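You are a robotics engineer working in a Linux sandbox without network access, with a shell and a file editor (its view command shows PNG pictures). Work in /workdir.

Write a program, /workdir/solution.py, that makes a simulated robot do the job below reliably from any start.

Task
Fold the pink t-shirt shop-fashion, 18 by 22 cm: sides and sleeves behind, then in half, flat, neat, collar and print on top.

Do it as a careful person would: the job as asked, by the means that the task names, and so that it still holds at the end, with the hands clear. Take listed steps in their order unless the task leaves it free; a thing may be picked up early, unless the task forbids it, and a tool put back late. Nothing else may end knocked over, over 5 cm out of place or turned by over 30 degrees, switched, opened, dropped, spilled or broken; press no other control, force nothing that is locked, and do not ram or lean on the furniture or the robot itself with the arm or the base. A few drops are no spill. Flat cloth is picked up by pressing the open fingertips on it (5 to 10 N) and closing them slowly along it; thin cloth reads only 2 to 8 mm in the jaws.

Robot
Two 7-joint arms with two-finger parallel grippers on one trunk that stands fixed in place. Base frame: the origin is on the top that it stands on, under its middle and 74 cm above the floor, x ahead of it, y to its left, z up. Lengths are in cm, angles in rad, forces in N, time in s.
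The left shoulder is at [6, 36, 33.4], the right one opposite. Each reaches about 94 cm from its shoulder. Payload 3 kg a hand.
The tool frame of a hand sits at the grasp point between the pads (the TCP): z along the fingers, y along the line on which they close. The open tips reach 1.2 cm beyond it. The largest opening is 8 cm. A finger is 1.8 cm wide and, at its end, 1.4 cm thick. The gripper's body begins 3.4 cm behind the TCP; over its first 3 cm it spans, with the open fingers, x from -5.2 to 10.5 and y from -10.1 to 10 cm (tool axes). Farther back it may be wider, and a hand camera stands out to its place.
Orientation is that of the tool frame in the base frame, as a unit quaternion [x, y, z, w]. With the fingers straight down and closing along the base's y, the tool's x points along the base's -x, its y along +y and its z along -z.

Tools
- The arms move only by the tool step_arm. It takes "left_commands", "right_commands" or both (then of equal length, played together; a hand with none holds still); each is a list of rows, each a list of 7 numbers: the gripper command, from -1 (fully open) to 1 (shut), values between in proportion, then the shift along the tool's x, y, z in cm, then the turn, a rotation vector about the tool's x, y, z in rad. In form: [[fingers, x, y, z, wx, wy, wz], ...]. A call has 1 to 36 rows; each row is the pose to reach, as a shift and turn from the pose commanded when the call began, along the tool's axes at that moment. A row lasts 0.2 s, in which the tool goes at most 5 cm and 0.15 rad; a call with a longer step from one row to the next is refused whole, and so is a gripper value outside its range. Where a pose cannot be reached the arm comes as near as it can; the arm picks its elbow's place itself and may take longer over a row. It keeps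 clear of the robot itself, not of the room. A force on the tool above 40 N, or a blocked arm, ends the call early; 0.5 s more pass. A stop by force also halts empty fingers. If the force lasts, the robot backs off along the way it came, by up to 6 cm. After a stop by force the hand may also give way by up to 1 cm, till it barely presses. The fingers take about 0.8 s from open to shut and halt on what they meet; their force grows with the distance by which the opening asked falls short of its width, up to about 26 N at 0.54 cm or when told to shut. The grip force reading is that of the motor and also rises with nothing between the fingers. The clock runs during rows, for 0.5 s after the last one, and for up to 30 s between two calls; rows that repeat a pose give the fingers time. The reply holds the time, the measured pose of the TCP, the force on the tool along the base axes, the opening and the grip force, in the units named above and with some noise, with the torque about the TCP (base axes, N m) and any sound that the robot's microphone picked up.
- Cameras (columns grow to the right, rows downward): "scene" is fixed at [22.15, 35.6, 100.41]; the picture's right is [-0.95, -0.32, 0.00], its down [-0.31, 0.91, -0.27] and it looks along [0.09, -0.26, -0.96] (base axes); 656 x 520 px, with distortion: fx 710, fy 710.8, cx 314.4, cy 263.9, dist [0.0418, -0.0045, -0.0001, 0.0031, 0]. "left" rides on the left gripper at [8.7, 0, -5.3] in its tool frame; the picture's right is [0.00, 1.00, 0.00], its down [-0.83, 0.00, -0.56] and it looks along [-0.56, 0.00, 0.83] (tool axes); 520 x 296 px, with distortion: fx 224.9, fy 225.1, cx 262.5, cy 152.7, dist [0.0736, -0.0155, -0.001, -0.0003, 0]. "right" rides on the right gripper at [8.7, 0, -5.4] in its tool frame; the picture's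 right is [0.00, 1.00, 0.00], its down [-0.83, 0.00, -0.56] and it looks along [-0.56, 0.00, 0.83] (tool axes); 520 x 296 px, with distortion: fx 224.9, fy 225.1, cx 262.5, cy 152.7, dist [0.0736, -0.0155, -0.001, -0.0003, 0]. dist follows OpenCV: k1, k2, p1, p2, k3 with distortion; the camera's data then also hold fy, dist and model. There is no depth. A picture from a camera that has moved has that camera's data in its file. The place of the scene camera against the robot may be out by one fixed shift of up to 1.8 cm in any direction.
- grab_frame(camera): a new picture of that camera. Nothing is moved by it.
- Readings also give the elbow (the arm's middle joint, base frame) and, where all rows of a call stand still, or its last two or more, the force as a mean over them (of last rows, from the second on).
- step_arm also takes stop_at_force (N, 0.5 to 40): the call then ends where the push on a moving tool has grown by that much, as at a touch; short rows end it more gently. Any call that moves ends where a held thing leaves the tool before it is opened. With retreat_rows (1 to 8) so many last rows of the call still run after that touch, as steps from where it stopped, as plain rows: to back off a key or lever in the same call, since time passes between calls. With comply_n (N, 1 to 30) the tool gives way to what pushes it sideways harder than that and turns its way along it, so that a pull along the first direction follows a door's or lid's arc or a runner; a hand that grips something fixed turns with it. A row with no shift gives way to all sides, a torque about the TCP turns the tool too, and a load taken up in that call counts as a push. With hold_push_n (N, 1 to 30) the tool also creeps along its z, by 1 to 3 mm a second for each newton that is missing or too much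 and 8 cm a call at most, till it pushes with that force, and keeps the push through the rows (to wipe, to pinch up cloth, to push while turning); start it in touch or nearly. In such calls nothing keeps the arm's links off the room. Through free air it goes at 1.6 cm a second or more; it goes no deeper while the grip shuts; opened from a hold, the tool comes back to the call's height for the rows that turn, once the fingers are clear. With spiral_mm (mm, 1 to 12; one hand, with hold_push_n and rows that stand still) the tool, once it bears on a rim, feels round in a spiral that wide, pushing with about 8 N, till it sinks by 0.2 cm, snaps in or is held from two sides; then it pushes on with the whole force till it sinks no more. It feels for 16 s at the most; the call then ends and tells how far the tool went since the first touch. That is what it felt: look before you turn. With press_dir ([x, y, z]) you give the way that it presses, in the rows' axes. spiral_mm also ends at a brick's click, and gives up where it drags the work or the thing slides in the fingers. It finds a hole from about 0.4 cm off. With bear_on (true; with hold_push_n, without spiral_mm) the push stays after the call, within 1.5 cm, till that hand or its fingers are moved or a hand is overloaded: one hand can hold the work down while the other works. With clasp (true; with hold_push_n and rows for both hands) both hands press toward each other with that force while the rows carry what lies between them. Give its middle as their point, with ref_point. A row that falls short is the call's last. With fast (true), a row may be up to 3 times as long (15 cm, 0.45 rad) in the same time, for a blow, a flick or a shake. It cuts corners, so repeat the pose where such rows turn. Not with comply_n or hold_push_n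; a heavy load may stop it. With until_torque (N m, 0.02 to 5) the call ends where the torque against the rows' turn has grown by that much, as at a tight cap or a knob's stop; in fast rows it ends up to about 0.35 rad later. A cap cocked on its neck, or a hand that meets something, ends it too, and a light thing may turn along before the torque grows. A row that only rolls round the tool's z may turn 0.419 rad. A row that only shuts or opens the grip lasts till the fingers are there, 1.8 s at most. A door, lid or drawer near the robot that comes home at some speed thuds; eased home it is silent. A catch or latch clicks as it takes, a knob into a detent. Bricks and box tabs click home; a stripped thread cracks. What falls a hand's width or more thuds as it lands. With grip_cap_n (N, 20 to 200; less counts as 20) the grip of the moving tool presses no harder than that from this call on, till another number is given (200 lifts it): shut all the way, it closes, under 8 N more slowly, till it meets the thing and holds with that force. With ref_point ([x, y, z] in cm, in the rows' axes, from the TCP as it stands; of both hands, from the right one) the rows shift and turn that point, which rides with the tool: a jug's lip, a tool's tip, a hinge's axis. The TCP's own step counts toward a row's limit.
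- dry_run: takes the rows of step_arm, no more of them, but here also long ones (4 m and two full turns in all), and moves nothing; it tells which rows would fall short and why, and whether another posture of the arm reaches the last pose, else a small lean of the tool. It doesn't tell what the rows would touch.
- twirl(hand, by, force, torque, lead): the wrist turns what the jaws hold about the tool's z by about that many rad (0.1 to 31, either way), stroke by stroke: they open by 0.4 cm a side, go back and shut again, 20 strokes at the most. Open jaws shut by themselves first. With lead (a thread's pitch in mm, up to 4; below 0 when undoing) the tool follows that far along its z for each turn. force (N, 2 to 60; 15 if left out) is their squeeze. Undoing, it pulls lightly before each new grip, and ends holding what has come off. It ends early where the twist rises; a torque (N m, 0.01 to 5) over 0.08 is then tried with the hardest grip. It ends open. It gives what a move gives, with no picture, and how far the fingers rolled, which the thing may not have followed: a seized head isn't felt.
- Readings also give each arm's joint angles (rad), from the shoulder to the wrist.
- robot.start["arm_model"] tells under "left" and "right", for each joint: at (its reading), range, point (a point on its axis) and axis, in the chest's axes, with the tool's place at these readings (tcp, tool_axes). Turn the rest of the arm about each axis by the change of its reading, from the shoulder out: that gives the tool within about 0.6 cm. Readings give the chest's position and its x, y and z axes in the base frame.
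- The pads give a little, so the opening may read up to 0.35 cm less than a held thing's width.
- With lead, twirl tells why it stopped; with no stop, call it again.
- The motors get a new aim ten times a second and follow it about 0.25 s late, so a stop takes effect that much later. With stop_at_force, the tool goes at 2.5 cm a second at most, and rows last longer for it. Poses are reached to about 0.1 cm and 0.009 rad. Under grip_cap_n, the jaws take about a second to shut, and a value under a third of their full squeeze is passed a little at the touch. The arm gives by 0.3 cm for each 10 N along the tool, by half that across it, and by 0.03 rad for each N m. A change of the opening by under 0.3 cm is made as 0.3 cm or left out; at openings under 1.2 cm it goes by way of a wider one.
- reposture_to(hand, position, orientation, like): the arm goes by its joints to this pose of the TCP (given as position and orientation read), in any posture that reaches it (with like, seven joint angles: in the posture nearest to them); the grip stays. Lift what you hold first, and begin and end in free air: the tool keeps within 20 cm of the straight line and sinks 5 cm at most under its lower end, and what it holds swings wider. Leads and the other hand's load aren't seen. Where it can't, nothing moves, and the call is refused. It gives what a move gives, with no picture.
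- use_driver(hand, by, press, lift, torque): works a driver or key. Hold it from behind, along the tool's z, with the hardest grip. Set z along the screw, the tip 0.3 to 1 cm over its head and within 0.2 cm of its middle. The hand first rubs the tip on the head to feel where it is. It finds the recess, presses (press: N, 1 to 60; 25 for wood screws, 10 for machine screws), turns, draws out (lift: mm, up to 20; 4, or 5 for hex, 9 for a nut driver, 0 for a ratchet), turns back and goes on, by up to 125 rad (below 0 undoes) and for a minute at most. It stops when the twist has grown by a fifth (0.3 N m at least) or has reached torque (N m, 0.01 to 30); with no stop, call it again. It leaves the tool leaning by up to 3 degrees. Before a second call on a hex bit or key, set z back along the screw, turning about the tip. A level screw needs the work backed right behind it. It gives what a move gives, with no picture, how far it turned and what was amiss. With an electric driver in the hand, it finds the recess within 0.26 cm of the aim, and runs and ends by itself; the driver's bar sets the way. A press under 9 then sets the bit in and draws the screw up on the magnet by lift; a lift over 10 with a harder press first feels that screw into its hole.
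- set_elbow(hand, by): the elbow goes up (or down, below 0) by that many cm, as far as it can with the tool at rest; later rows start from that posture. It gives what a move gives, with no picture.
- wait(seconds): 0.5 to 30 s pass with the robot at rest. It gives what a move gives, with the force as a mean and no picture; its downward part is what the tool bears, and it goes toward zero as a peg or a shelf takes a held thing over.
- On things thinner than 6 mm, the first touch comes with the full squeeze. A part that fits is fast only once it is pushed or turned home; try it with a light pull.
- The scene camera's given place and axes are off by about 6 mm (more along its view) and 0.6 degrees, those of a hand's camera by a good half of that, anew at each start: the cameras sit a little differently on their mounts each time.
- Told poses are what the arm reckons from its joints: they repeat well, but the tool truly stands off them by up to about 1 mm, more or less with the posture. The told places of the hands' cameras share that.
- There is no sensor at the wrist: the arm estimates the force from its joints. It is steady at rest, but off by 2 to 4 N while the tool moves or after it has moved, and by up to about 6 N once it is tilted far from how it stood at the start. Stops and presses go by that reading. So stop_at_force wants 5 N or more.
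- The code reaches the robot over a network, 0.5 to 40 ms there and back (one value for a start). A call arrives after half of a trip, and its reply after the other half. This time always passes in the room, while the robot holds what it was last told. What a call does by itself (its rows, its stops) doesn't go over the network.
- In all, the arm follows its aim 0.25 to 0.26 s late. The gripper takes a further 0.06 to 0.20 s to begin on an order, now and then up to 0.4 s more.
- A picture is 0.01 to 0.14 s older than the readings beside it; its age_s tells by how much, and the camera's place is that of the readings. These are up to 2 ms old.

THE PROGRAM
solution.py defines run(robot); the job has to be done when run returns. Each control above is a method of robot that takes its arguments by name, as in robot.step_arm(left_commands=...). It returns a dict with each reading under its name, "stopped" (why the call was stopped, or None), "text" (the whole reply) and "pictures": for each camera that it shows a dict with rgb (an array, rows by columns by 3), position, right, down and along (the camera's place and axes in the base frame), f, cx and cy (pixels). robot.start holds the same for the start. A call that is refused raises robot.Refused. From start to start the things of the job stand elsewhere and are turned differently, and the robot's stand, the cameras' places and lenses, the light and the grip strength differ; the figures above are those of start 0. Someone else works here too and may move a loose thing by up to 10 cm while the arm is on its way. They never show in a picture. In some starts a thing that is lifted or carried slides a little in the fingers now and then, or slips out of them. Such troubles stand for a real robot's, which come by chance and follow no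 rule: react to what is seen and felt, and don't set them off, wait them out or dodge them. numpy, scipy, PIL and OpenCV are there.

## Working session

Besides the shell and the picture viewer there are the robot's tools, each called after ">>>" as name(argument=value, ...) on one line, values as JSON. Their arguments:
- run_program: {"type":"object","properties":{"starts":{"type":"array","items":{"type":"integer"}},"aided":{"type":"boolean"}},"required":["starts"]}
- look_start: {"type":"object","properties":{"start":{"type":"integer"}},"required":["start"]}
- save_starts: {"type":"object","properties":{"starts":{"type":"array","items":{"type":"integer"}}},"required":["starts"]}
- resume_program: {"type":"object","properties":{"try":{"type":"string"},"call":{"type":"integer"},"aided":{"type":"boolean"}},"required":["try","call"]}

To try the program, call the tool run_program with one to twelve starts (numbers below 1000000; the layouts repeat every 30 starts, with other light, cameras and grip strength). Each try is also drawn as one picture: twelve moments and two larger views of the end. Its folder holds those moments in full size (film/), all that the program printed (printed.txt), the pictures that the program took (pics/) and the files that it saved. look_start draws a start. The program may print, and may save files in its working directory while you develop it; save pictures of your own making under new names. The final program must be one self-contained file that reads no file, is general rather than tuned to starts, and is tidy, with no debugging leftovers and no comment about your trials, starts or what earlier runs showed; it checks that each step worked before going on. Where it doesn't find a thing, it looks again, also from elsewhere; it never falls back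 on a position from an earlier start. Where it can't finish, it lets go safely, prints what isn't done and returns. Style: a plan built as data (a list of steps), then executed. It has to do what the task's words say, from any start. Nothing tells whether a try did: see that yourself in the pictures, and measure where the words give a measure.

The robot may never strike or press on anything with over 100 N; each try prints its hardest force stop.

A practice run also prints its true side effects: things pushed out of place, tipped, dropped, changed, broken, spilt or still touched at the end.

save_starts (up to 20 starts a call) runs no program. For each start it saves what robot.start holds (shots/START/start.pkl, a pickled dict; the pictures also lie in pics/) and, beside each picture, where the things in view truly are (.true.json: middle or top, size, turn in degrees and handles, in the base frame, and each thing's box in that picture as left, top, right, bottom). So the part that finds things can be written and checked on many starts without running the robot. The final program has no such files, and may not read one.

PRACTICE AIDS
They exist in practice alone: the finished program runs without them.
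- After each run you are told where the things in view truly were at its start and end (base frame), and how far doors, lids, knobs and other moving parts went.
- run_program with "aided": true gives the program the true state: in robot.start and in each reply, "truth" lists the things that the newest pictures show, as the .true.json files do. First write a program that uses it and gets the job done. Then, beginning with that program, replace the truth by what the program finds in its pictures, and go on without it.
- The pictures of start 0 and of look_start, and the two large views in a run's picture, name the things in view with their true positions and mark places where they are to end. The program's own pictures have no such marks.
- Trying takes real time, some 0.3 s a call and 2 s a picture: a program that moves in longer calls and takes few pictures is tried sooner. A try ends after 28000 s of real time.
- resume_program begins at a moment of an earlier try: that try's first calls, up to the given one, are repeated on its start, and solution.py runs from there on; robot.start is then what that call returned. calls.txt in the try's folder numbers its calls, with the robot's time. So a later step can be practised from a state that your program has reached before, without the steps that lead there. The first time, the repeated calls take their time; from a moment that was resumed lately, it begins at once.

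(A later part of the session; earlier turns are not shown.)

>>> run_program(starts=[0,30,1,5,2,7], aided=true)

```text
start 0: the program crashed; ended at 69 s after 25 calls; force stops 4, the hardest at 40 N; side effects: none; picture: runs/010_start0/film.png
truly, at the start (base frame, cm): pink t-shirt middle [28.0, 33.8, 2.2], its own corners (two of the hem, then the upper outer ends) [[31.8, 29.7, 0.3], [27.3, 34.0, 0.2], [32.9, 38.8, 0.1], [18.4, 26.1, 0.2]], the middle of its top edge [23.3, 37.1, 0.2], 22% lying open; gear clock leaflet middle [50.3, 76.5, 9.3], turned -90.0 degrees
truly, at the end (base frame, cm): pink t-shirt middle [28.0, 33.8, 2.2], its own corners (two of the hem, then the upper outer ends) [[31.8, 29.7, 0.3], [27.3, 34.0, 0.2], [32.9, 38.8, 0.1], [18.4, 26.1, 0.2]], the middle of its top edge [23.3, 37.1, 0.2], 22% lying open
Traceback (most recent call last):
  File "solution.py", line 785, in run
    try: job()
         ~~~^^
  File "solution.py", line 781, in half
    F.fold_in_half(np.array([x0 + 22, 0]), np.array([-1. if flip else 1., 0]))
    ~~~~~~~~~~~~~~^^^^^^^^^^^^^^^^^^^^^^^^^^^^^^^^^^^^^^^^^^^^^^^^^^^^^^^^^^^^
  File "solution.py", line 686, in fold_in_half
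    self.pinch(grips)
    ~~~~~~~~~~^^^^^^^
  File "solution.py", line 485, in pinch
    rig.reach({h: a + (0, 0, 10, 0, 0, 0, 0) for h, a in hover.items()}, hover)
    ~~~~~~~~~^^^^^^^^^^^^^^^^^^^^^^^^^^^^^^^^^^^^^^^^^^^^^^^^^^^^^^^^^^^^^^^^^^
  File "solution.py", line 127, in reach
    self.move(*legs)
    ~~~~~~~~~^^^^^^^
  File "solution.py", line 772, in <lambda>
    F.rig.move = lambda *l, **o: None if 'hold_push_n' in o else mv(*l, **o)
                                                                 ~~^^^^^^^^^
  File "solution.py", line 713, in move
    try: _move(self, *legs, **o)
         ~~~~~^^^^^^^^^^^^^^^^^^
  File "solution.py", line 122, in move
    raise Trouble(str(self.reading["stopped"]))
<run_path>.Trouble: stopped in row 14 (left hand): the force on the tool passed its limit at 40 N (the readings are from after the stop); the commanded pose is now the measured one

During handling of the above exception, another exception occurred:

Traceback (most recent call last):
  File "solution.py", line 786, in run
    except Trouble as e: log('TROUBLE', e); F.rig.move({h: aim((None, None, 20)) for h in HANDS})
                                            ~~~~~~~~~~^^^^^^^^^^^^^^^^^^^^^^^^^^^^^^^^^^^^^^^^^^^
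  File "solution.py", line 772, in <lambda>
    F.rig.move = lambda *l, **o: None if 'hold_push_n' in o else mv(*l, **o)
                                                                 ~~^^^^^^^^^
  File "solution.py", line 713, in move
    try: _move(self, *legs, **o)
         ~~~~~^^^^^^^^^^^^^^^^^^
  File "solution.py", line 122, in move
    raise Trouble(str(self.reading["stopped"]))
<run_path>.Trouble: stopped in row 2 (right hand): the force on the tool passed its limit at 40 N (the readings are from after the stop); the commanded pose is now the measured one

start 30: the program ran to its end; ended at 72 s after 24 calls; force stops 1, the hardest at 40 N; side effects: none; picture: runs/010_start30/film.png
truly, at the start (base frame, cm): pink t-shirt middle [28.0, 33.8, 2.2], its own corners (two of the hem, then the upper outer ends) [[31.8, 29.7, 0.3], [27.3, 34.0, 0.2], [32.9, 38.8, 0.1], [18.4, 26.1, 0.2]], the middle of its top edge [23.3, 37.1, 0.2], 22% lying open
truly, at the end (base frame, cm): pink t-shirt middle [28.0, 33.8, 2.2], its own corners (two of the hem, then the upper outer ends) [[31.8, 29.7, 0.3], [27.3, 34.0, 0.2], [32.9, 38.8, 0.1], [18.4, 26.1, 0.2]], the middle of its top edge [23.3, 37.1, 0.2], 22% lying open

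start 1: the program ran to its end; ended at 75 s after 27 calls; force stops 1, the hardest at 40 N; side effects: none; picture: runs/010_start1/film.png
truly, at the start (base frame, cm): pink t-shirt middle [29.2, 36.5, 2.2], its own corners (two of the hem, then the upper outer ends) [[33.5, 32.9, 0.3], [28.5, 36.6, 0.2], [33.5, 42.1, 0.1], [20.7, 27.7, 0.2]], the middle of its top edge [24.1, 39.2, 0.2], 22% lying open
truly, at the end (base frame, cm): pink t-shirt middle [29.2, 36.5, 2.2], its own corners (two of the hem, then the upper outer ends) [[33.5, 32.9, 0.3], [28.5, 36.6, 0.2], [33.5, 42.1, 0.1], [20.7, 27.7, 0.2]], the middle of its top edge [24.1, 39.2, 0.2], 22% lying open

start 5: the program ran to its end; ended at 97 s after 35 calls; force stops 1, the hardest at 40 N; side effects: none; picture: runs/010_start5/film.png
truly, at the start (base frame, cm): pink t-shirt middle [25.8, 23.6, 2.2], its own corners (two of the hem, then the upper outer ends) [[28.3, 18.6, 0.3], [25.2, 24.0, 0.2], [31.9, 27.1, 0.1], [14.5, 18.8, 0.2]], the middle of its top edge [22.2, 28.1, 0.2], 22% lying open; gear clock leaflet middle [55.4, 71.5, 9.3], turned -90.0 degrees
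truly, at the end (base frame, cm): pink t-shirt middle [25.6, 23.2, 2.1], its own corners (two of the hem, then the upper outer ends) [[28.4, 18.3, 0.3], [25.2, 23.9, 0.2], [31.9, 27.1, 0.1], [14.3, 17.7, 0.2]], the middle of its top edge [22.1, 27.9, 0.2], 23% lying open

start 2: the program ran to its end; ended at 95 s after 38 calls; force stops 2, the hardest at 40 N; side effects: none; picture: runs/010_start2/film.png
truly, at the start (base frame, cm): pink t-shirt middle [32.2, 25.9, 2.2], its own corners (two of the hem, then the upper outer ends) [[33.6, 20.5, 0.3], [31.7, 26.4, 0.2], [38.9, 27.9, 0.1], [20.1, 23.7, 0.2]], the middle of its top edge [29.7, 31.1, 0.2], 22% lying open
truly, at the end (base frame, cm): pink t-shirt middle [32.2, 25.5, 1.9], its own corners (two of the hem, then the upper outer ends) [[33.7, 20.1, 0.4], [31.7, 26.3, 0.2], [39.0, 27.9, 0.1], [20.1, 23.0, 0.2]], the middle of its top edge [29.6, 31.0, 0.2], 23% lying open

start 7: the program ran to its end; ended at 88 s after 35 calls; force stops 1, the hardest at 40 N; side effects: none; picture: runs/010_start7/film.png
truly, at the start (base frame, cm): pink t-shirt middle [33.1, 37.7, 2.2], its own corners (two of the hem, then the upper outer ends) [[36.2, 33.0, 0.3], [32.4, 38.0, 0.2], [38.6, 41.9, 0.1], [22.4, 31.4, 0.1]], the middle of its top edge [28.9, 41.6, 0.2], 22% lying open; gear clock leaflet middle [60.3, 76.5, 9.3], turned -90.0 degrees
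truly, at the end (base frame, cm): pink t-shirt middle [33.1, 37.7, 2.2], its own corners (two of the hem, then the upper outer ends) [[36.2, 33.0, 0.3], [32.4, 38.0, 0.2], [38.6, 41.9, 0.1], [22.4, 31.4, 0.1]], the middle of its top edge [28.9, 41.6, 0.2], 22% lying open
```

```bash
cd /workdir/runs; for s in 0 30 1; do echo == $s; sed -E 's/ real=[0-9]+//; s/ F\[[^]]*\]//g; s/ o[0-9.]+ g[-0-9.]+//g; s/the readings.*one//' 010_start$s/log.txt | cut -c1-260; done
```

```text
== 0
[look] t=2.9   | l [40.9, 14.4, 48.7, -0.1, -23.3, 0.1] | r [40.9, -14.5, 48.7, 0.1, -23.1, 0.2]
CASE 62.0 True 15.5
JOB sh
[<lambda>] t=6.1   | l [51.8, 12.7, 12.6, -20.5, 15.2, -0.1] | r [51.1, -13.7, 12.6, 19.3, 14.7, -0.3]
[<lambda>] t=7.2   | l [54.7, 11.5, 3.0, -20.5, 15.1, -0.1] | r [54.2, -12.4, 3.0, 19.4, 14.9, -0.3]
[<lambda>] t=8.8 stopped in row 1 (right hand): the force on the tool passed its limit at 40 N (the reading  | l [54.6, 11.5, 1.4, -20.5, 15.1, -0.1] | r [54.2, -12.4, 1.4, 19.4, 14.9, -0.2]
[<lambda>] t=13.5   | l [26.9, 10.6, 43.4, -90.1, -0.2, -19.9] | r [26.9, -10.7, 43.4, 90.1, 0.2, 19.9]
[<lambda>] t=17.9   | l [52.5, 10.6, 3.0, -89.7, 0.2, 19.9] | r [52.5, -10.8, 3.0, 90.3, -0.1, -19.9]
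[<lambda>] t=20.0   | l [52.4, 10.6, 15.0, -89.9, 0.2, 19.9] | r [52.5, -10.7, 15.0, 90.3, -0.1, -19.9]
[<lambda>] t=25.0   | l [40.9, 14.5, 48.6, -0.1, -23.0, 0.1] | r [40.9, -14.5, 48.7, -0.2, -23.0, 0.2]
JOB hem
[<lambda>] t=28.9   | l [17.2, 11.7, 12.9, -89.4, -9.9, 0.0] | r [17.2, -12.1, 12.9, 90.4, -10.2, 0.0]
[<lambda>] t=30.8   | l [17.4, 13.9, 2.9, -89.3, -10.1, 0.1] | r [17.3, -14.0, 3.0, 89.9, -10.1, -0.1]
[<lambda>] t=32.2 stopped in row 1 (right hand): the force on the tool passed its limit at 40 N (the reading  | l [17.3, 14.0, 1.4, -89.3, -10.1, -0.0] | r [17.2, -14.0, 1.4, 89.9, -10.2, -0.0]
[<lambda>] t=37.3   | l [44.5, 14.4, 46.8, -89.8, 0.2, 35.2] | r [44.6, -14.4, 46.8, 90.0, 0.0, -35.1]
[<lambda>] t=42.2   | l [19.2, 14.5, 3.0, -90.1, -0.0, 0.2] | r [19.2, -14.4, 3.1, 90.0, 0.0, -0.2]
[<lambda>] t=44.7  REACH | l [18.0, 14.4, 7.4, -90.0, -0.5, 0.0] | r [18.0, -14.3, 7.4, 90.1, -0.2, 0.0]
    left hand out of reach, approached as far as the arm can: row 5 (row 5: joint 4 at its end (1 is at the shoulder); short by 3.6 cm and 0.0 rad) right hand out of reach, approached as far as the arm can: row 5 (row 5: joint 4 at its end (1 is at the shoulde
[<lambda>] t=49.3   | l [41.1, 14.7, 48.7, -0.2, -23.1, 0.1] | r [40.9, -14.6, 48.6, -0.1, -23.0, -0.1]
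JOB s1
[<lambda>] t=53.6  REACH | l [25.5, 14.2, 29.9, -0.1, -13.8, -0.2] | r [45.8, 10.8, 31.0, -0.1, -7.6, 0.2]
    right hand out of reach, approached as far as the arm can: row 8 (row 8: the arm would meet the other arm; short by 1.7 cm and 0.017 rad)
TROUBLE a hand fell short of its aim
[<lambda>] t=54.7   | l [25.4, 14.2, 20.0, -0.1, -13.9, -0.2] | r [45.8, 10.8, 20.1, -0.1, -7.6, 0.2]
[<lambda>] t=57.2   | l [40.9, 14.6, 48.8, -0.2, -23.0, -0.2] | r [40.9, -14.6, 48.6, -0.2, -22.6, 0.2]
JOB s2
[<lambda>] t=61.6  REACH | l [45.8, -10.1, 31.3, 0.4, -7.5, -0.1] | r [25.4, -14.5, 29.9, 0.1, -14.1, 0.0]
    left hand out of reach, approached as far as the arm can: row 8 (row 8: joint 1 at its end (1 is at the shoulder); short by 2.5 cm and 0.017 rad)
TROUBLE a hand fell short of its aim
[<lambda>] t=62.8   | l [45.8, -10.1, 20.0, 0.4, -7.5, -0.1] | r [25.4, -14.4, 20.1, 0.0, -14.3, 0.0]
[<lambda>] t=65.1   | l [41.1, 14.5, 48.8, -0.2, -23.1, -0.0] | r [40.7, -14.5, 48.8, 0.3, -22.6, -0.4]
JOB half
[<lambda>] t=68.3 stopped in row 14 (left hand): the force on the tool passed its limit at 40 N (the reading  | l [54.9, 9.7, 26.1, -79.0, 4.8, -0.1] | r [55.0, -9.6, 26.1, 78.5, 6.0, 0.1]
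TROUBLE stopped in row 14 (left hand): the force on the tool passed its limit at 40 N (
[<lambda>] t=69.3 stopped in row 2 (right hand): the force on the tool passed its limit at 40 N (the reading  | l [54.9, 9.7, 24.0, -79.0, 4.9, -0.3] | r [55.0, -9.6, 24.0, 78.5, 6.0, 0.1]
== 30
[look] t=2.2   | l [40.8, 14.5, 48.7, -0.2, -22.8, 0.2] | r [40.9, -14.5, 48.8, -0.0, -23.1, 0.2]
CASE 62.5 False 15.5
JOB sh
[<lambda>] t=7.1   | l [20.2, 11.5, 13.1, -89.6, 0.2, -0.3] | r [20.7, -12.4, 13.0, 90.4, -0.2, -0.1]
[<lambda>] t=10.8  REACH | l [20.4, 11.6, 3.0, -89.6, 0.1, -0.2] | r [20.6, -12.2, 6.1, 90.3, -0.3, 0.0]
    right hand out of reach, approached as far as the arm can: row 3 (row 3: the arm would meet the other arm; short by 3.0 cm and 0.0 rad)
TROUBLE a hand fell short of its aim
[<lambda>] t=12.7   | l [20.4, 11.6, 20.0, -89.6, 0.3, -0.3] | r [20.6, -12.2, 20.0, 90.3, -0.3, 0.0]
[<lambda>] t=17.1   | l [41.0, 14.5, 48.7, 0.1, -23.2, 0.1] | r [41.0, -14.6, 48.6, 0.1, -23.4, 0.1]
JOB hem
[<lambda>] t=19.7   | l [54.6, 13.8, 12.6, 0.1, 14.8, -0.0] | r [54.6, -14.2, 12.5, -0.1, 15.1, -0.2]
[<lambda>] t=20.8   | l [57.7, 13.8, 3.0, -0.3, 14.9, 0.0] | r [57.7, -14.1, 3.1, -0.1, 15.1, -0.2]
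[<lambda>] t=22.3 stopped in row 1 (right hand): the force on the tool passed its limit at 40 N (the reading  | l [57.7, 13.8, 1.4, -0.3, 14.9, 0.0] | r [57.7, -14.1, 1.5, -0.1, 15.1, -0.1]
[<lambda>] t=27.3   | l [27.0, 14.4, 46.8, -89.8, 0.1, -19.9] | r [27.1, -14.4, 46.8, 90.0, 0.2, 20.0]
[<lambda>] t=31.8   | l [53.9, 14.4, 3.0, -90.1, -0.2, 19.7] | r [53.8, -14.6, 2.9, 90.3, -0.5, -19.9]
[<lambda>] t=33.9   | l [52.9, 14.4, 15.1, -90.1, -0.2, 19.7] | r [52.8, -14.6, 14.9, 90.1, -0.3, -19.8]
[<lambda>] t=40.0   | l [40.8, 14.6, 48.6, 0.0, -23.0, -0.2] | r [40.9, -14.4, 48.7, -0.1, -22.7, -0.1]
JOB s1
[<lambda>] t=43.9  REACH | l [52.1, -10.1, 26.2, -0.5, 9.6, 0.0] | r [29.9, -21.4, 25.5, 0.0, -11.7, -0.1]
    left hand out of reach, approached as far as the arm can: row 9 (row 9: joint 1 at its end (1 is at the shoulder); short by 1.7 cm and 0.035 rad)
TROUBLE a hand fell short of its aim
[<lambda>] t=45.0   | l [52.2, -9.9, 20.0, -0.3, 9.6, 0.0] | r [29.9, -21.3, 20.0, 0.0, -11.7, -0.1]
[<lambda>] t=47.3   | l [40.8, 14.4, 48.7, -0.0, -23.0, -0.4] | r [40.8, -14.7, 48.7, -0.1, -22.7, 0.1]
JOB s2
[<lambda>] t=51.8 stopped in row 13 (left hand): the arm was blocked (arm near the robot's body); the comman  | l [28.9, 22.2, 20.3, -0.4, -10.4, 0.5] | r [54.1, 14.3, 19.9, -0.4, 14.3, -0.3]
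TROUBLE stopped in row 13 (left hand): the arm was blocked (arm near the robot's body); the commanded pose is now the measured one
[<lambda>] t=52.5   | l [28.9, 22.2, 20.1, -0.4, -10.4, 0.7] | r [54.1, 14.4, 20.2, -0.4, 14.3, -0.2]
[<lambda>] t=55.1   | l [40.9, 14.5, 48.8, -0.0, -23.1, 0.1] | r [40.9, -14.6, 48.7, 0.3, -23.1, 0.3]
JOB half
[<lambda>] t=61.9   | l [17.6, 9.0, 12.8, -89.9, 10.3, 0.1] | r [17.6, -9.2, 12.8, 89.9, 9.9, 0.0]
[<lambda>] t=64.9  REACH | l [17.6, 8.2, 8.6, -89.7, 10.4, -0.0] | r [17.6, -7.8, 6.2, 89.6, 9.7, 0.1]
    left hand out of reach, approached as far as the arm can: row 2 (row 2: the arm would meet the other arm; short by 2.4 cm and 0.0 rad)
TROUBLE a hand fell short of its aim
[<lambda>] t=66.2   | l [17.6, 8.2, 20.0, -89.8, 10.1, -0.1] | r [17.6, -7.8, 20.0, 89.6, 9.7, 0.0]
[<lambda>] t=72.1   | l [41.0, 14.5, 48.6, 0.0, -23.5, -0.2] | r [41.0, -14.4, 48.7, -0.2, -23.3, -0.2]
== 1
[look] t=2.3   | l [40.8, 14.4, 48.7, -0.2, -23.0, 0.3] | r [40.9, -14.5, 48.7, -0.1, -23.0, 0.1]
CASE 66.5 False 15.5
JOB sh
[<lambda>] t=7.0   | l [20.3, 11.4, 13.1, -89.5, 0.2, -0.5] | r [20.6, -12.3, 13.0, 90.5, -0.4, 0.2]
[<lambda>] t=10.8  REACH | l [20.4, 11.6, 3.0, -89.4, 0.3, -0.3] | r [20.7, -12.1, 5.1, 90.6, -0.2, 0.0]
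    right hand out of reach, approached as far as the arm can: row 3 (row 3: the arm would meet the other arm; short by 2.1 cm and 0.0 rad)
TROUBLE a hand fell short of its aim
[<lambda>] t=12.1  REACH | l [20.4, 11.6, 7.2, -89.4, 0.2, -0.4] | r [20.7, -12.2, 6.6, 90.5, -0.1, 0.2]
    right hand out of reach, approached as far as the arm can: row 1 (row 1: joint 4 at its end (1 is at the shoulder); short by 2.2 cm and 0.0 rad)
[<lambda>] t=17.0   | l [40.9, 14.5, 48.8, 0.1, -23.0, 0.1] | r [40.9, -14.5, 48.7, 0.0, -23.1, -0.2]
JOB hem
[<lambda>] t=19.7   | l [57.6, 13.6, 12.9, -20.4, 0.0, -0.2] | r [57.6, -13.9, 12.9, 19.8, -0.0, 0.5]
[<lambda>] t=20.9   | l [57.7, 13.9, 3.1, -20.3, -0.2, -0.2] | r [57.8, -14.1, 3.0, 19.7, 0.0, 0.0]
[<lambda>] t=22.5 stopped in row 1 (right hand): the force on the tool changed by as much as was asked; the   | l [57.7, 13.8, 1.2, -20.3, -0.2, -0.0] | r [57.7, -14.2, 1.3, 19.6, 0.0, 0.0]
[<lambda>] t=27.0   | l [27.0, 12.9, 46.8, -90.0, 0.2, -19.8] | r [27.0, -13.0, 46.8, 90.2, 0.4, 20.2]
[<lambda>] t=31.6   | l [55.6, 12.5, 2.9, -90.1, -0.1, 19.8] | r [55.9, -12.7, 3.0, 90.3, -0.2, -20.2]
[<lambda>] t=33.7   | l [56.8, 12.6, 14.9, -90.0, 0.0, 19.7] | r [57.1, -12.7, 15.1, 90.4, -0.1, -20.1]
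[<lambda>] t=39.0   | l [40.8, 14.5, 48.7, -0.1, -22.6, -0.1] | r [40.9, -14.5, 48.7, -0.0, -23.0, 0.1]
JOB s1
[<lambda>] t=42.2   | l [56.9, -14.2, 12.8, -0.6, -0.2, -0.0] | r [28.5, -22.1, 12.8, -0.4, -10.3, -0.2]
[<lambda>] t=43.8   | l [57.0, -14.1, 3.0, -0.6, -0.6, 0.1] | r [26.8, -22.0, 3.0, -0.3, -10.3, -0.0]
[<lambda>] t=45.3 stopped in row 1 (right hand): the force on the tool passed its limit at 40 N (the reading  | l [57.1, -14.2, 1.3, -0.6, -0.6, 0.1] | r [26.7, -22.0, 1.4, -0.3, -10.4, -0.0]
[<lambda>] t=48.9   | l [57.2, -6.8, 2.8, -0.6, -0.5, -0.0] | r [26.8, 1.3, 3.4, -0.3, -10.4, -0.0]
[<lambda>] t=51.4   | l [57.2, -3.3, 14.8, -0.6, -0.5, -0.0] | r [26.8, 4.9, 15.5, -0.3, -10.3, -0.0]
[<lambda>] t=55.4   | l [41.0, 14.4, 48.8, -0.2, -23.4, -0.0] | r [41.0, -14.6, 48.7, -0.0, -23.1, 0.1]
JOB s2
[<lambda>] t=59.7   | l [29.1, 22.2, 12.8, -0.3, -9.8, 0.3] | r [57.3, 14.2, 12.9, -0.5, -0.2, -0.2]
[<lambda>] t=61.6  REACH | l [27.6, 22.0, 6.1, -0.2, -9.8, 0.1] | r [57.6, 14.2, 3.1, -0.3, -0.1, 0.1]
    left hand out of reach, approached as far as the arm can: row 3 (row 3: the arm would meet the robot's body; short by 3.2 cm and 0.0 rad)
TROUBLE a hand fell short of its aim
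[<lambda>] t=63.9   | l [27.6, 21.9, 20.0, -0.4, -9.9, 0.1] | r [57.5, 14.3, 19.9, -0.3, -0.1, -0.1]
[<lambda>] t=67.2   | l [41.0, 14.7, 48.7, 0.1, -23.2, 0.1] | r [40.9, -14.5, 48.7, 0.2, -23.5, 0.0]
JOB half
[<lambda>] t=71.4  REACH | l [17.6, 8.9, 21.8, -89.8, 10.2, -0.0] | r [17.8, -9.0, 19.4, 89.7, 9.8, -0.4]
    left hand out of reach, approached as far as the arm can: row 15 (row 15: the arm would meet the robot's body; short by 2.4 cm and 0.0 rad)
TROUBLE a hand fell short of its aim
[<lambda>] t=72.2  REACH | l [17.6, 8.9, 21.8, -89.8, 10.2, -0.0] | r [17.8, -9.0, 20.0, 89.7, 9.8, -0.4]
    left hand out of reach, approached as far as the arm can: row 1 (row 1: the arm would meet the robot's body; short by 1.7 cm and 0.0 rad)
[<lambda>] t=75.5   | l [41.0, 14.4, 48.7, -0.2, -23.2, -0.0] | r [41.0, -14.6, 48.7, -0.1, -23.4, -0.0]
```

```bash
cd /workdir/runs; for s in 5 2 7; do echo == $s; sed -E 's/ real=[0-9]+//; s/ F\[[^]]*\]//g; s/ o[0-9.]+ g[-0-9.]+//g; s/the readings.*one//' 010_start$s/log.txt | cut -c1-260 | grep -B1 -A1 -E "CASE|stopped in|REACH|TROUBLE|JOB" | grep -v '^--'; done
```

```text
== 5
[look] t=2.9   | l [40.8, 14.5, 48.7, -0.1, -23.1, -0.1] | r [40.9, -14.5, 48.7, -0.0, -23.0, 0.1]
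CASE 67.0 True 15.5
JOB sh
[<lambda>] t=7.1   | l [54.6, 11.7, 13.0, -90.4, -0.2, -0.1] | r [54.0, -12.5, 12.9, 89.5, -0.2, 0.2]
[<lambda>] t=8.2   | l [54.6, 11.5, 3.1, -90.3, -0.3, -0.3] | r [54.1, -12.4, 3.1, 89.5, -0.2, 0.3]
[<lambda>] t=9.8 stopped in row 1 (right hand): the force on the tool changed by as much as was asked; the   | l [54.6, 11.5, 1.2, -90.3, -0.3, -0.3] | r [54.3, -12.4, 1.3, 89.5, -0.2, 0.3]
[<lambda>] t=13.9   | l [26.9, 12.6, 43.4, -90.2, 0.5, -19.7] | r [26.8, -12.4, 43.4, 90.2, -0.0, 19.8]
[<lambda>] t=25.2   | l [41.0, 14.5, 48.6, -0.2, -23.4, -0.0] | r [41.1, -14.5, 48.8, 0.1, -23.4, 0.2]
JOB hem
[<lambda>] t=29.5   | l [17.4, 11.8, 12.8, -89.6, -10.1, 0.4] | r [17.2, -12.0, 12.7, 90.2, -10.2, -0.1]
[<lambda>] t=31.6   | l [17.3, 13.9, 3.0, -89.5, -10.0, 0.1] | r [17.4, -14.1, 3.1, 90.2, -10.2, 0.0]
[<lambda>] t=33.0 stopped in row 1 (left hand): the force on the tool passed its limit at 40 N (the readings  | l [17.3, 14.0, 1.4, -89.5, -10.0, 0.3] | r [17.3, -14.0, 1.4, 90.2, -10.2, 0.0]
[<lambda>] t=38.2   | l [48.5, 14.3, 46.8, -90.2, -0.2, 34.9] | r [48.6, -14.5, 46.8, 90.1, 0.1, -34.9]
[<lambda>] t=43.5   | l [19.2, 14.3, 3.0, -89.9, 0.2, 0.3] | r [19.3, -14.4, 2.9, 89.8, 0.2, -0.4]
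[<lambda>] t=46.4  REACH | l [18.2, 14.2, 7.9, -89.8, -0.2, 0.0] | r [18.1, -14.2, 7.9, 90.0, -0.2, -0.3]
    left hand out of reach, approached as far as the arm can: row 5 (row 5: joint 4 at its end (1 is at the shoulder); short by 3.1 cm and 0.0 rad) right hand out of reach, approached as far as the arm can: row 5 (row 5: joint 4 at its end (1 is at the shoulde
[<lambda>] t=50.8   | l [40.9, 14.6, 48.7, 0.0, -23.0, -0.1] | r [41.1, -14.6, 48.7, -0.3, -23.4, -0.2]
JOB s1
[<lambda>] t=56.4   | l [19.6, 14.2, 12.9, -0.1, -10.4, -0.0] | r [48.0, 22.3, 13.1, 0.0, 0.0, 0.1]
[<lambda>] t=58.3   | l [17.7, 14.2, 3.0, -0.2, -10.2, -0.2] | r [48.2, 22.1, 3.1, -0.1, -0.0, 0.2]
[<lambda>] t=59.7 stopped in row 1 (left hand): the force on the tool changed by as much as was asked; the c  | l [17.7, 14.2, 1.9, -0.2, -10.2, 0.1] | r [48.2, 22.0, 1.9, -0.1, -0.0, 0.1]
[<lambda>] t=62.3   | l [17.6, 6.7, 2.8, -0.2, -10.2, -0.2] | r [48.2, -1.3, 3.4, 0.0, 0.0, 0.1]
[<lambda>] t=67.2   | l [40.9, 14.5, 48.7, -0.0, -23.2, 0.2] | r [41.0, -14.4, 48.7, -0.2, -23.0, -0.0]
JOB s2
[<lambda>] t=71.3  REACH | l [48.1, -22.2, 13.1, 0.2, -0.3, -0.2] | r [19.5, -14.3, 16.5, 0.4, -10.3, -0.1]
    right hand out of reach, approached as far as the arm can: row 14 (row 14: the arm would meet the robot's body; short by 3.6 cm and 0.0 rad)
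TROUBLE a hand fell short of its aim
[<lambda>] t=72.2   | l [48.1, -22.2, 20.0, 0.2, -0.2, -0.2] | r [19.5, -14.4, 20.0, 0.2, -10.2, -0.1]
[<lambda>] t=74.9   | l [41.0, 14.5, 48.7, 0.0, -22.8, 0.0] | r [40.9, -14.5, 48.7, -0.0, -23.2, 0.2]
JOB half
[<lambda>] t=78.8   | l [57.2, 9.0, 12.7, -90.3, 9.8, -0.2] | r [57.3, -9.2, 12.7, 90.1, 9.7, -0.1]
[<lambda>] t=80.1   | l [57.4, 7.0, 3.0, -90.3, 9.8, -0.2] | r [57.4, -7.0, 3.0, 90.1, 9.7, 0.4]
[<lambda>] t=81.6 stopped in row 1 (right hand): the force on the tool changed by as much as was asked; the   | l [57.3, 7.0, 1.4, -90.2, 9.8, -0.1] | r [57.5, -7.0, 1.4, 90.1, 9.6, 0.3]
[<lambda>] t=84.7   | l [30.1, 7.1, 15.0, -90.2, 9.8, -0.1] | r [29.9, -7.0, 14.8, 90.1, 9.8, -0.1]
[<lambda>] t=95.9   | l [15.6, 7.0, 16.3, -90.3, 9.9, -0.1] | r [15.6, -6.9, 16.2, 90.1, 9.9, 0.3]
[<lambda>] t=97.3  REACH | l [17.4, 7.6, 18.6, -83.9, 7.5, -0.2] | r [16.7, -7.2, 17.5, 86.6, 8.8, -0.1]
    right hand out of reach, approached as far as the arm can: row 1 (row 1: joint 1, 6, 7 at its end (1 is at the shoulder); short by 1.3 cm and 0.052 rad)
== 2
[look] t=2.5   | l [40.9, 14.5, 48.7, -0.1, -23.1, 0.1] | r [40.9, -14.5, 48.7, -0.2, -23.0, 0.3]
CASE 72.5 False 18.0
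JOB sh
[<lambda>] t=7.1   | l [22.8, 11.5, 13.0, -89.5, 0.2, -0.0] | r [23.1, -12.4, 13.1, 90.6, -0.2, 0.4]
[<lambda>] t=10.4   | l [23.0, 11.7, 3.1, -89.4, 0.2, -0.2] | r [23.2, -12.2, 3.0, 90.6, -0.3, 0.3]
[<lambda>] t=12.0 stopped in row 1 (left hand): the force on the tool changed by as much as was asked; the c  | l [23.0, 11.6, 1.3, -89.4, 0.1, -0.1] | r [23.3, -12.2, 1.3, 90.5, -0.2, 0.2]
[<lambda>] t=17.0   | l [51.0, 12.2, 43.4, -90.1, -0.0, 34.9] | r [51.0, -12.2, 43.5, 90.1, 0.1, -35.0]
[<lambda>] t=21.3   | l [25.0, 12.3, 3.0, -90.3, -0.2, 0.2] | r [25.0, -12.3, 3.0, 90.1, 0.0, 0.0]
[<lambda>] t=23.4  REACH | l [21.5, 12.3, 5.0, -90.2, -0.2, 0.1] | r [21.4, -12.4, 6.9, 90.1, 0.0, 0.2]
    left hand out of reach, approached as far as the arm can: row 6 (row 6: the arm would meet the robot's body; short by 2.0 cm and 0.0 rad)
[<lambda>] t=24.3  REACH | l [21.5, 12.3, 5.0, -90.2, -0.2, 0.1] | r [22.9, -12.5, 10.0, 83.7, -1.6, -0.1]
    left hand out of reach, approached as far as the arm can: row 1 (row 1: the arm would meet the robot's body; short by 3.4 cm and 0.122 rad)
JOB hem
[<lambda>] t=28.5   | l [60.2, 14.0, 13.0, -90.1, -0.0, 0.2] | r [60.2, -14.2, 13.0, 89.6, -0.2, 0.1]
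[<lambda>] t=29.6   | l [60.2, 13.9, 3.0, -90.1, 0.4, 0.1] | r [60.3, -14.1, 3.0, 89.6, -0.2, 0.2]
[<lambda>] t=31.2 stopped in row 1 (right hand): the force on the tool changed by as much as was asked; the   | l [60.2, 13.9, 1.3, -90.1, 0.4, 0.1] | r [60.2, -14.2, 1.2, 89.6, -0.2, 0.2]
[<lambda>] t=36.0   | l [29.0, 14.2, 46.8, -89.9, -0.4, -19.9] | r [28.9, -14.5, 46.7, 90.2, -0.0, 20.0]
[<lambda>] t=47.8   | l [41.0, 14.6, 48.7, 0.2, -23.0, -0.1] | r [40.9, -14.5, 48.6, -0.2, -23.0, 0.1]
JOB s1
[<lambda>] t=51.0   | l [59.4, -14.3, 12.9, -0.2, -0.3, 0.1] | r [29.1, -22.1, 13.0, -0.2, -0.3, -0.0]
[<lambda>] t=52.1   | l [59.6, -14.3, 3.0, -0.3, -0.3, 0.1] | r [29.2, -22.0, 3.0, -0.1, 0.1, 0.0]
[<lambda>] t=53.6 stopped in row 1 (right hand): the force on the tool passed its limit at 40 N (the reading  | l [59.6, -14.2, 1.4, -0.3, -0.3, 0.1] | r [29.2, -22.0, 1.3, -0.1, 0.1, 0.0]
[<lambda>] t=56.1   | l [59.7, -6.8, 2.8, -0.3, -0.3, 0.1] | r [29.3, 1.4, 3.5, -0.2, 0.0, -0.1]
[<lambda>] t=63.7   | l [41.0, 14.6, 48.7, 0.2, -22.7, -0.4] | r [41.0, -14.5, 48.7, 0.1, -23.2, 0.0]
JOB s2
[<lambda>] t=66.9   | l [29.1, 22.4, 13.1, -0.6, -0.3, 0.6] | r [59.8, 14.2, 12.9, -0.5, -0.3, 0.1]
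[<lambda>] t=68.0   | l [29.5, 22.0, 3.0, -0.6, -0.5, 0.3] | r [60.0, 14.2, 3.1, -0.5, -0.2, 0.1]
[<lambda>] t=69.1 stopped in row 1 (left hand): the force on the tool changed by as much as was asked; the c  | l [29.5, 22.0, 2.7, -0.6, -0.5, 0.5] | r [60.0, 14.1, 2.4, -0.5, -0.1, 0.1]
[<lambda>] t=71.6   | l [29.2, -1.4, 3.4, -0.6, -0.5, 0.3] | r [59.8, 6.2, 2.9, -0.3, -0.1, 0.1]
[<lambda>] t=76.9   | l [40.9, 14.4, 48.8, 0.1, -23.2, 0.1] | r [40.9, -14.3, 48.7, 0.0, -23.1, 0.0]
JOB half
[<lambda>] t=81.4   | l [20.2, 9.1, 12.8, -90.1, 9.8, 0.1] | r [20.1, -9.3, 12.9, 90.0, 9.7, 0.2]
[<lambda>] t=82.7   | l [20.1, 6.9, 3.0, -90.2, 9.9, 0.0] | r [20.2, -6.9, 3.0, 90.1, 9.9, 0.2]
[<lambda>] t=84.2 stopped in row 1 (right hand): the force on the tool passed its limit at 40 N (the reading  | l [20.1, 7.0, 1.4, -90.2, 9.9, 0.2] | r [20.2, -7.0, 1.4, 90.1, 10.0, 0.1]
[<lambda>] t=87.3   | l [47.5, 7.1, 14.9, -90.1, 9.9, -0.2] | r [47.4, -7.0, 15.0, 90.1, 9.9, 0.2]
== 7
[look] t=2.8   | l [40.9, 14.4, 48.8, -0.2, -22.8, 0.2] | r [40.9, -14.5, 48.7, 0.1, -23.0, 0.0]
CASE 71.25 True 18.0
JOB sh
[<lambda>] t=7.1   | l [56.9, 11.4, 12.9, -90.3, 0.1, -0.2] | r [56.7, -12.5, 13.0, 89.4, -0.2, 0.3]
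[<lambda>] t=8.2   | l [57.2, 11.6, 3.0, -90.3, 0.1, -0.4] | r [56.6, -12.4, 3.0, 89.4, -0.2, 0.4]
[<lambda>] t=9.9 stopped in row 1 (left hand): the force on the tool changed by as much as was asked; the c  | l [57.2, 11.5, 1.2, -90.3, 0.0, -0.5] | r [56.7, -12.4, 1.2, 89.4, -0.1, 0.2]
[<lambda>] t=14.2   | l [28.8, 12.6, 43.5, -90.2, 0.3, -20.0] | r [28.9, -12.4, 43.5, 90.0, -0.0, 20.0]
[<lambda>] t=24.2   | l [40.8, 14.5, 48.6, 0.2, -23.0, 0.0] | r [40.8, -14.5, 48.7, -0.1, -22.7, -0.0]
JOB hem
[<lambda>] t=28.5   | l [19.8, 14.0, 13.0, -90.2, -0.2, -0.0] | r [19.6, -13.9, 13.2, 90.2, 0.1, 0.2]
[<lambda>] t=29.7   | l [19.7, 14.0, 3.0, -89.8, 0.0, 0.2] | r [19.8, -14.1, 2.9, 90.3, -0.1, 0.4]
[<lambda>] t=31.3 stopped in row 1 (left hand): the force on the tool changed by as much as was asked; the c  | l [19.7, 13.9, 1.2, -89.8, 0.0, 0.2] | r [19.9, -14.0, 1.2, 90.3, 0.0, 0.3]
[<lambda>] t=36.2   | l [51.2, 14.4, 46.7, -90.2, 0.2, 34.8] | r [51.0, -14.6, 46.8, 89.6, -0.1, -35.0]
[<lambda>] t=40.5   | l [21.7, 14.4, 3.0, -89.7, 0.0, 0.2] | r [21.8, -14.4, 3.0, 90.2, 0.4, -0.2]
[<lambda>] t=44.0  REACH | l [18.2, 14.3, 8.0, -89.9, -0.2, -0.2] | r [18.4, -14.2, 7.9, 90.3, -0.2, 0.0]
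    left hand out of reach, approached as far as the arm can: row 7 (row 7: joint 4 at its end (1 is at the shoulder); short by 3.0 cm and 0.0 rad) right hand out of reach, approached as far as the arm can: row 7 (row 7: joint 4 at its end (1 is at the shoulde
[<lambda>] t=48.5   | l [40.8, 14.6, 48.7, 0.0, -22.8, -0.1] | r [40.9, -14.8, 48.7, 0.1, -23.2, 0.0]
JOB s1
[<lambda>] t=52.3  REACH | l [33.9, 14.5, 40.3, 0.0, -15.5, -0.1] | r [44.4, -1.2, 39.4, -0.0, -14.9, 0.3]
    left hand out of reach, approached as far as the arm can: row 4 (row 4: the arm would meet the other arm; short by 1.1 cm and 0.017 rad)
TROUBLE a hand fell short of its aim
[<lambda>] t=53.9   | l [33.9, 14.5, 20.1, 0.0, -15.6, 0.0] | r [44.4, -1.2, 20.0, -0.0, -14.9, 0.3]
[<lambda>] t=56.0   | l [40.9, 14.5, 48.7, -0.1, -22.8, -0.0] | r [40.9, -14.5, 48.8, -0.1, -22.8, -0.1]
JOB s2
[<lambda>] t=59.4   | l [50.6, -22.1, 12.9, 0.0, -0.1, 0.0] | r [20.0, -14.2, 13.0, -0.1, 0.0, -0.1]
[<lambda>] t=60.5   | l [50.6, -22.1, 3.0, 0.1, -0.3, 0.0] | r [20.0, -14.2, 3.0, 0.0, -0.2, -0.1]
[<lambda>] t=62.0 stopped in row 1 (right hand): the force on the tool passed its limit at 40 N (the reading  | l [50.6, -22.0, 1.2, 0.1, -0.3, 0.1] | r [20.1, -14.1, 1.2, -0.1, -0.2, -0.1]
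[<lambda>] t=65.2   | l [50.7, 1.4, 3.6, 0.0, -0.3, 0.0] | r [20.1, -6.3, 2.9, -0.1, -0.2, -0.1]
[<lambda>] t=70.1   | l [41.0, 14.3, 48.8, 0.1, -23.3, 0.1] | r [41.0, -14.5, 48.6, -0.2, -23.2, 0.2]
JOB half
[<lambda>] t=74.2   | l [59.8, 9.1, 12.8, -89.8, 10.1, -0.2] | r [59.7, -9.1, 12.7, 90.3, 9.7, 0.2]
[<lambda>] t=75.3   | l [59.9, 7.0, 3.0, -89.9, 10.2, -0.0] | r [59.9, -7.0, 3.1, 90.1, 9.7, 0.2]
[<lambda>] t=76.9 stopped in row 1 (left hand): the force on the tool changed by as much as was asked; the c  | l [59.8, 7.0, 1.3, -89.9, 10.2, -0.0] | r [59.9, -6.9, 1.4, 90.1, 9.7, 0.1]
[<lambda>] t=80.1   | l [32.6, 7.1, 15.1, -89.9, 10.2, 0.2] | r [32.5, -7.1, 15.1, 90.1, 9.7, -0.0]
[<lambda>] t=87.2   | l [18.0, 7.0, 16.2, -89.9, 10.2, -0.0] | r [18.1, -7.0, 16.2, 90.1, 9.8, 0.2]
[<lambda>] t=88.4  REACH | l [19.8, 7.4, 18.5, -83.5, 7.9, -0.0] | r [19.2, -7.4, 17.6, 86.0, 8.7, 0.2]
    right hand out of reach, approached as far as the arm can: row 1 (row 1: joint 6, 7 at its end (1 is at the shoulder); short by 1.1 cm and 0.035 rad)
```

```bash
cd /workdir/runs; ls 010_start1 010_start1/film | head -40; head -c 1500 010_start1/calls.txt; cat ../dev/kin.py
```

```text
010_start1:
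calls.txt
film
film.png
log.txt
pics
printed.txt
snap_000_look.pkl
snap_001_look.pkl
solution.py

010_start1/film:
00_0s.png
01_7s.png
02_12s.png
03_20s.png
04_27s.png
05_34s.png
06_45s.png
07_51s.png
08_60s.png
09_67s.png
10_72s.png
11_75s.png
1 2.3 s step_arm
2 2.4 s grab_frame
3 2.4 s grab_frame
4 7.0 s step_arm
5 10.8 s step_arm
6 12.1 s step_arm
7 17.0 s step_arm
8 19.7 s step_arm
9 20.9 s step_arm
10 22.5 s step_arm
11 27.0 s step_arm
12 31.6 s step_arm
13 33.7 s step_arm
14 39.0 s step_arm
15 42.2 s step_arm
16 43.8 s step_arm
17 45.3 s step_arm
18 48.9 s step_arm
19 51.4 s step_arm
20 55.4 s step_arm
21 59.7 s step_arm
22 61.6 s step_arm
23 63.9 s step_arm
24 67.2 s step_arm
25 71.4 s step_arm
26 72.2 s step_arm
27 75.5 s step_arm
import numpy as np,pickle
from scipy.spatial.transform import Rotation as Rot
from scipy.optimize import least_squares
exec(open('/workdir/dev/lib0.py').read())
M=pickle.load(open('/workdir/shots/0/start.pkl','rb'))['arm_model']
def rod(a,t):
    K=np.array([[0,-a[2],a[1]],[a[2],0,-a[0]],[-a[1],a[0],0]]); return np.eye(3)+np.sin(t)*K+(1-np.cos(t))*K@K
def fk(h,q):
    m=M[h]; R=np.eye(3); t=np.array([0,0,33.4]); pts=[]; ax=[]
    for i in range(7):
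        p=np.array(m['point'][i]); a=np.array(m['axis'][i]); a/=np.linalg.norm(a)
        pts.append(R@p+t); ax.append(R@a)
        Ri=rod(a,q[i]-m['at'][i]); t=t+R@(p-Ri@p); R=R@Ri
    return R@np.array(m['tcp'])+t,R@np.array(m['tool_axes']).T,np.array(pts),np.array(ax)
def ik(h,p,R,q0=None,w3=0.3):
    lo,hi=np.array(M[h]['range']).T
    s=-1 if h=='left' else 1
    sh=np.array([6,-36*s]); az=np.arctan2(p[1]-sh[1],p[0]-6)
    q=np.array([s*az,0,0,2.2,0,1.0,0]) if q0 is None else np.array(q0)
    def f(q):
        P,Q,_,_=fk(h,q)
        return np.r_[P-p,30*Rot.from_matrix(Q@R.T).as_rotvec(),w3*q[2]*.3]
    r=least_squares(f,np.clip(q,lo+.03,hi-.03),bounds=(lo+.02,hi-.02),max_nfev=60)
    return r.x,np.linalg.norm(r.fun[:6])
def show(h,p,R,q0=None):
    q,e=ik(h,np.array(p,float),R,q0); _,_,pts,_=fk(h,q)
    print(h,np.round(p,1),'err %.2f'%e,q.round(2),'elb',pts[3].round(0),'wr',pts[5].round(0)); return q
```

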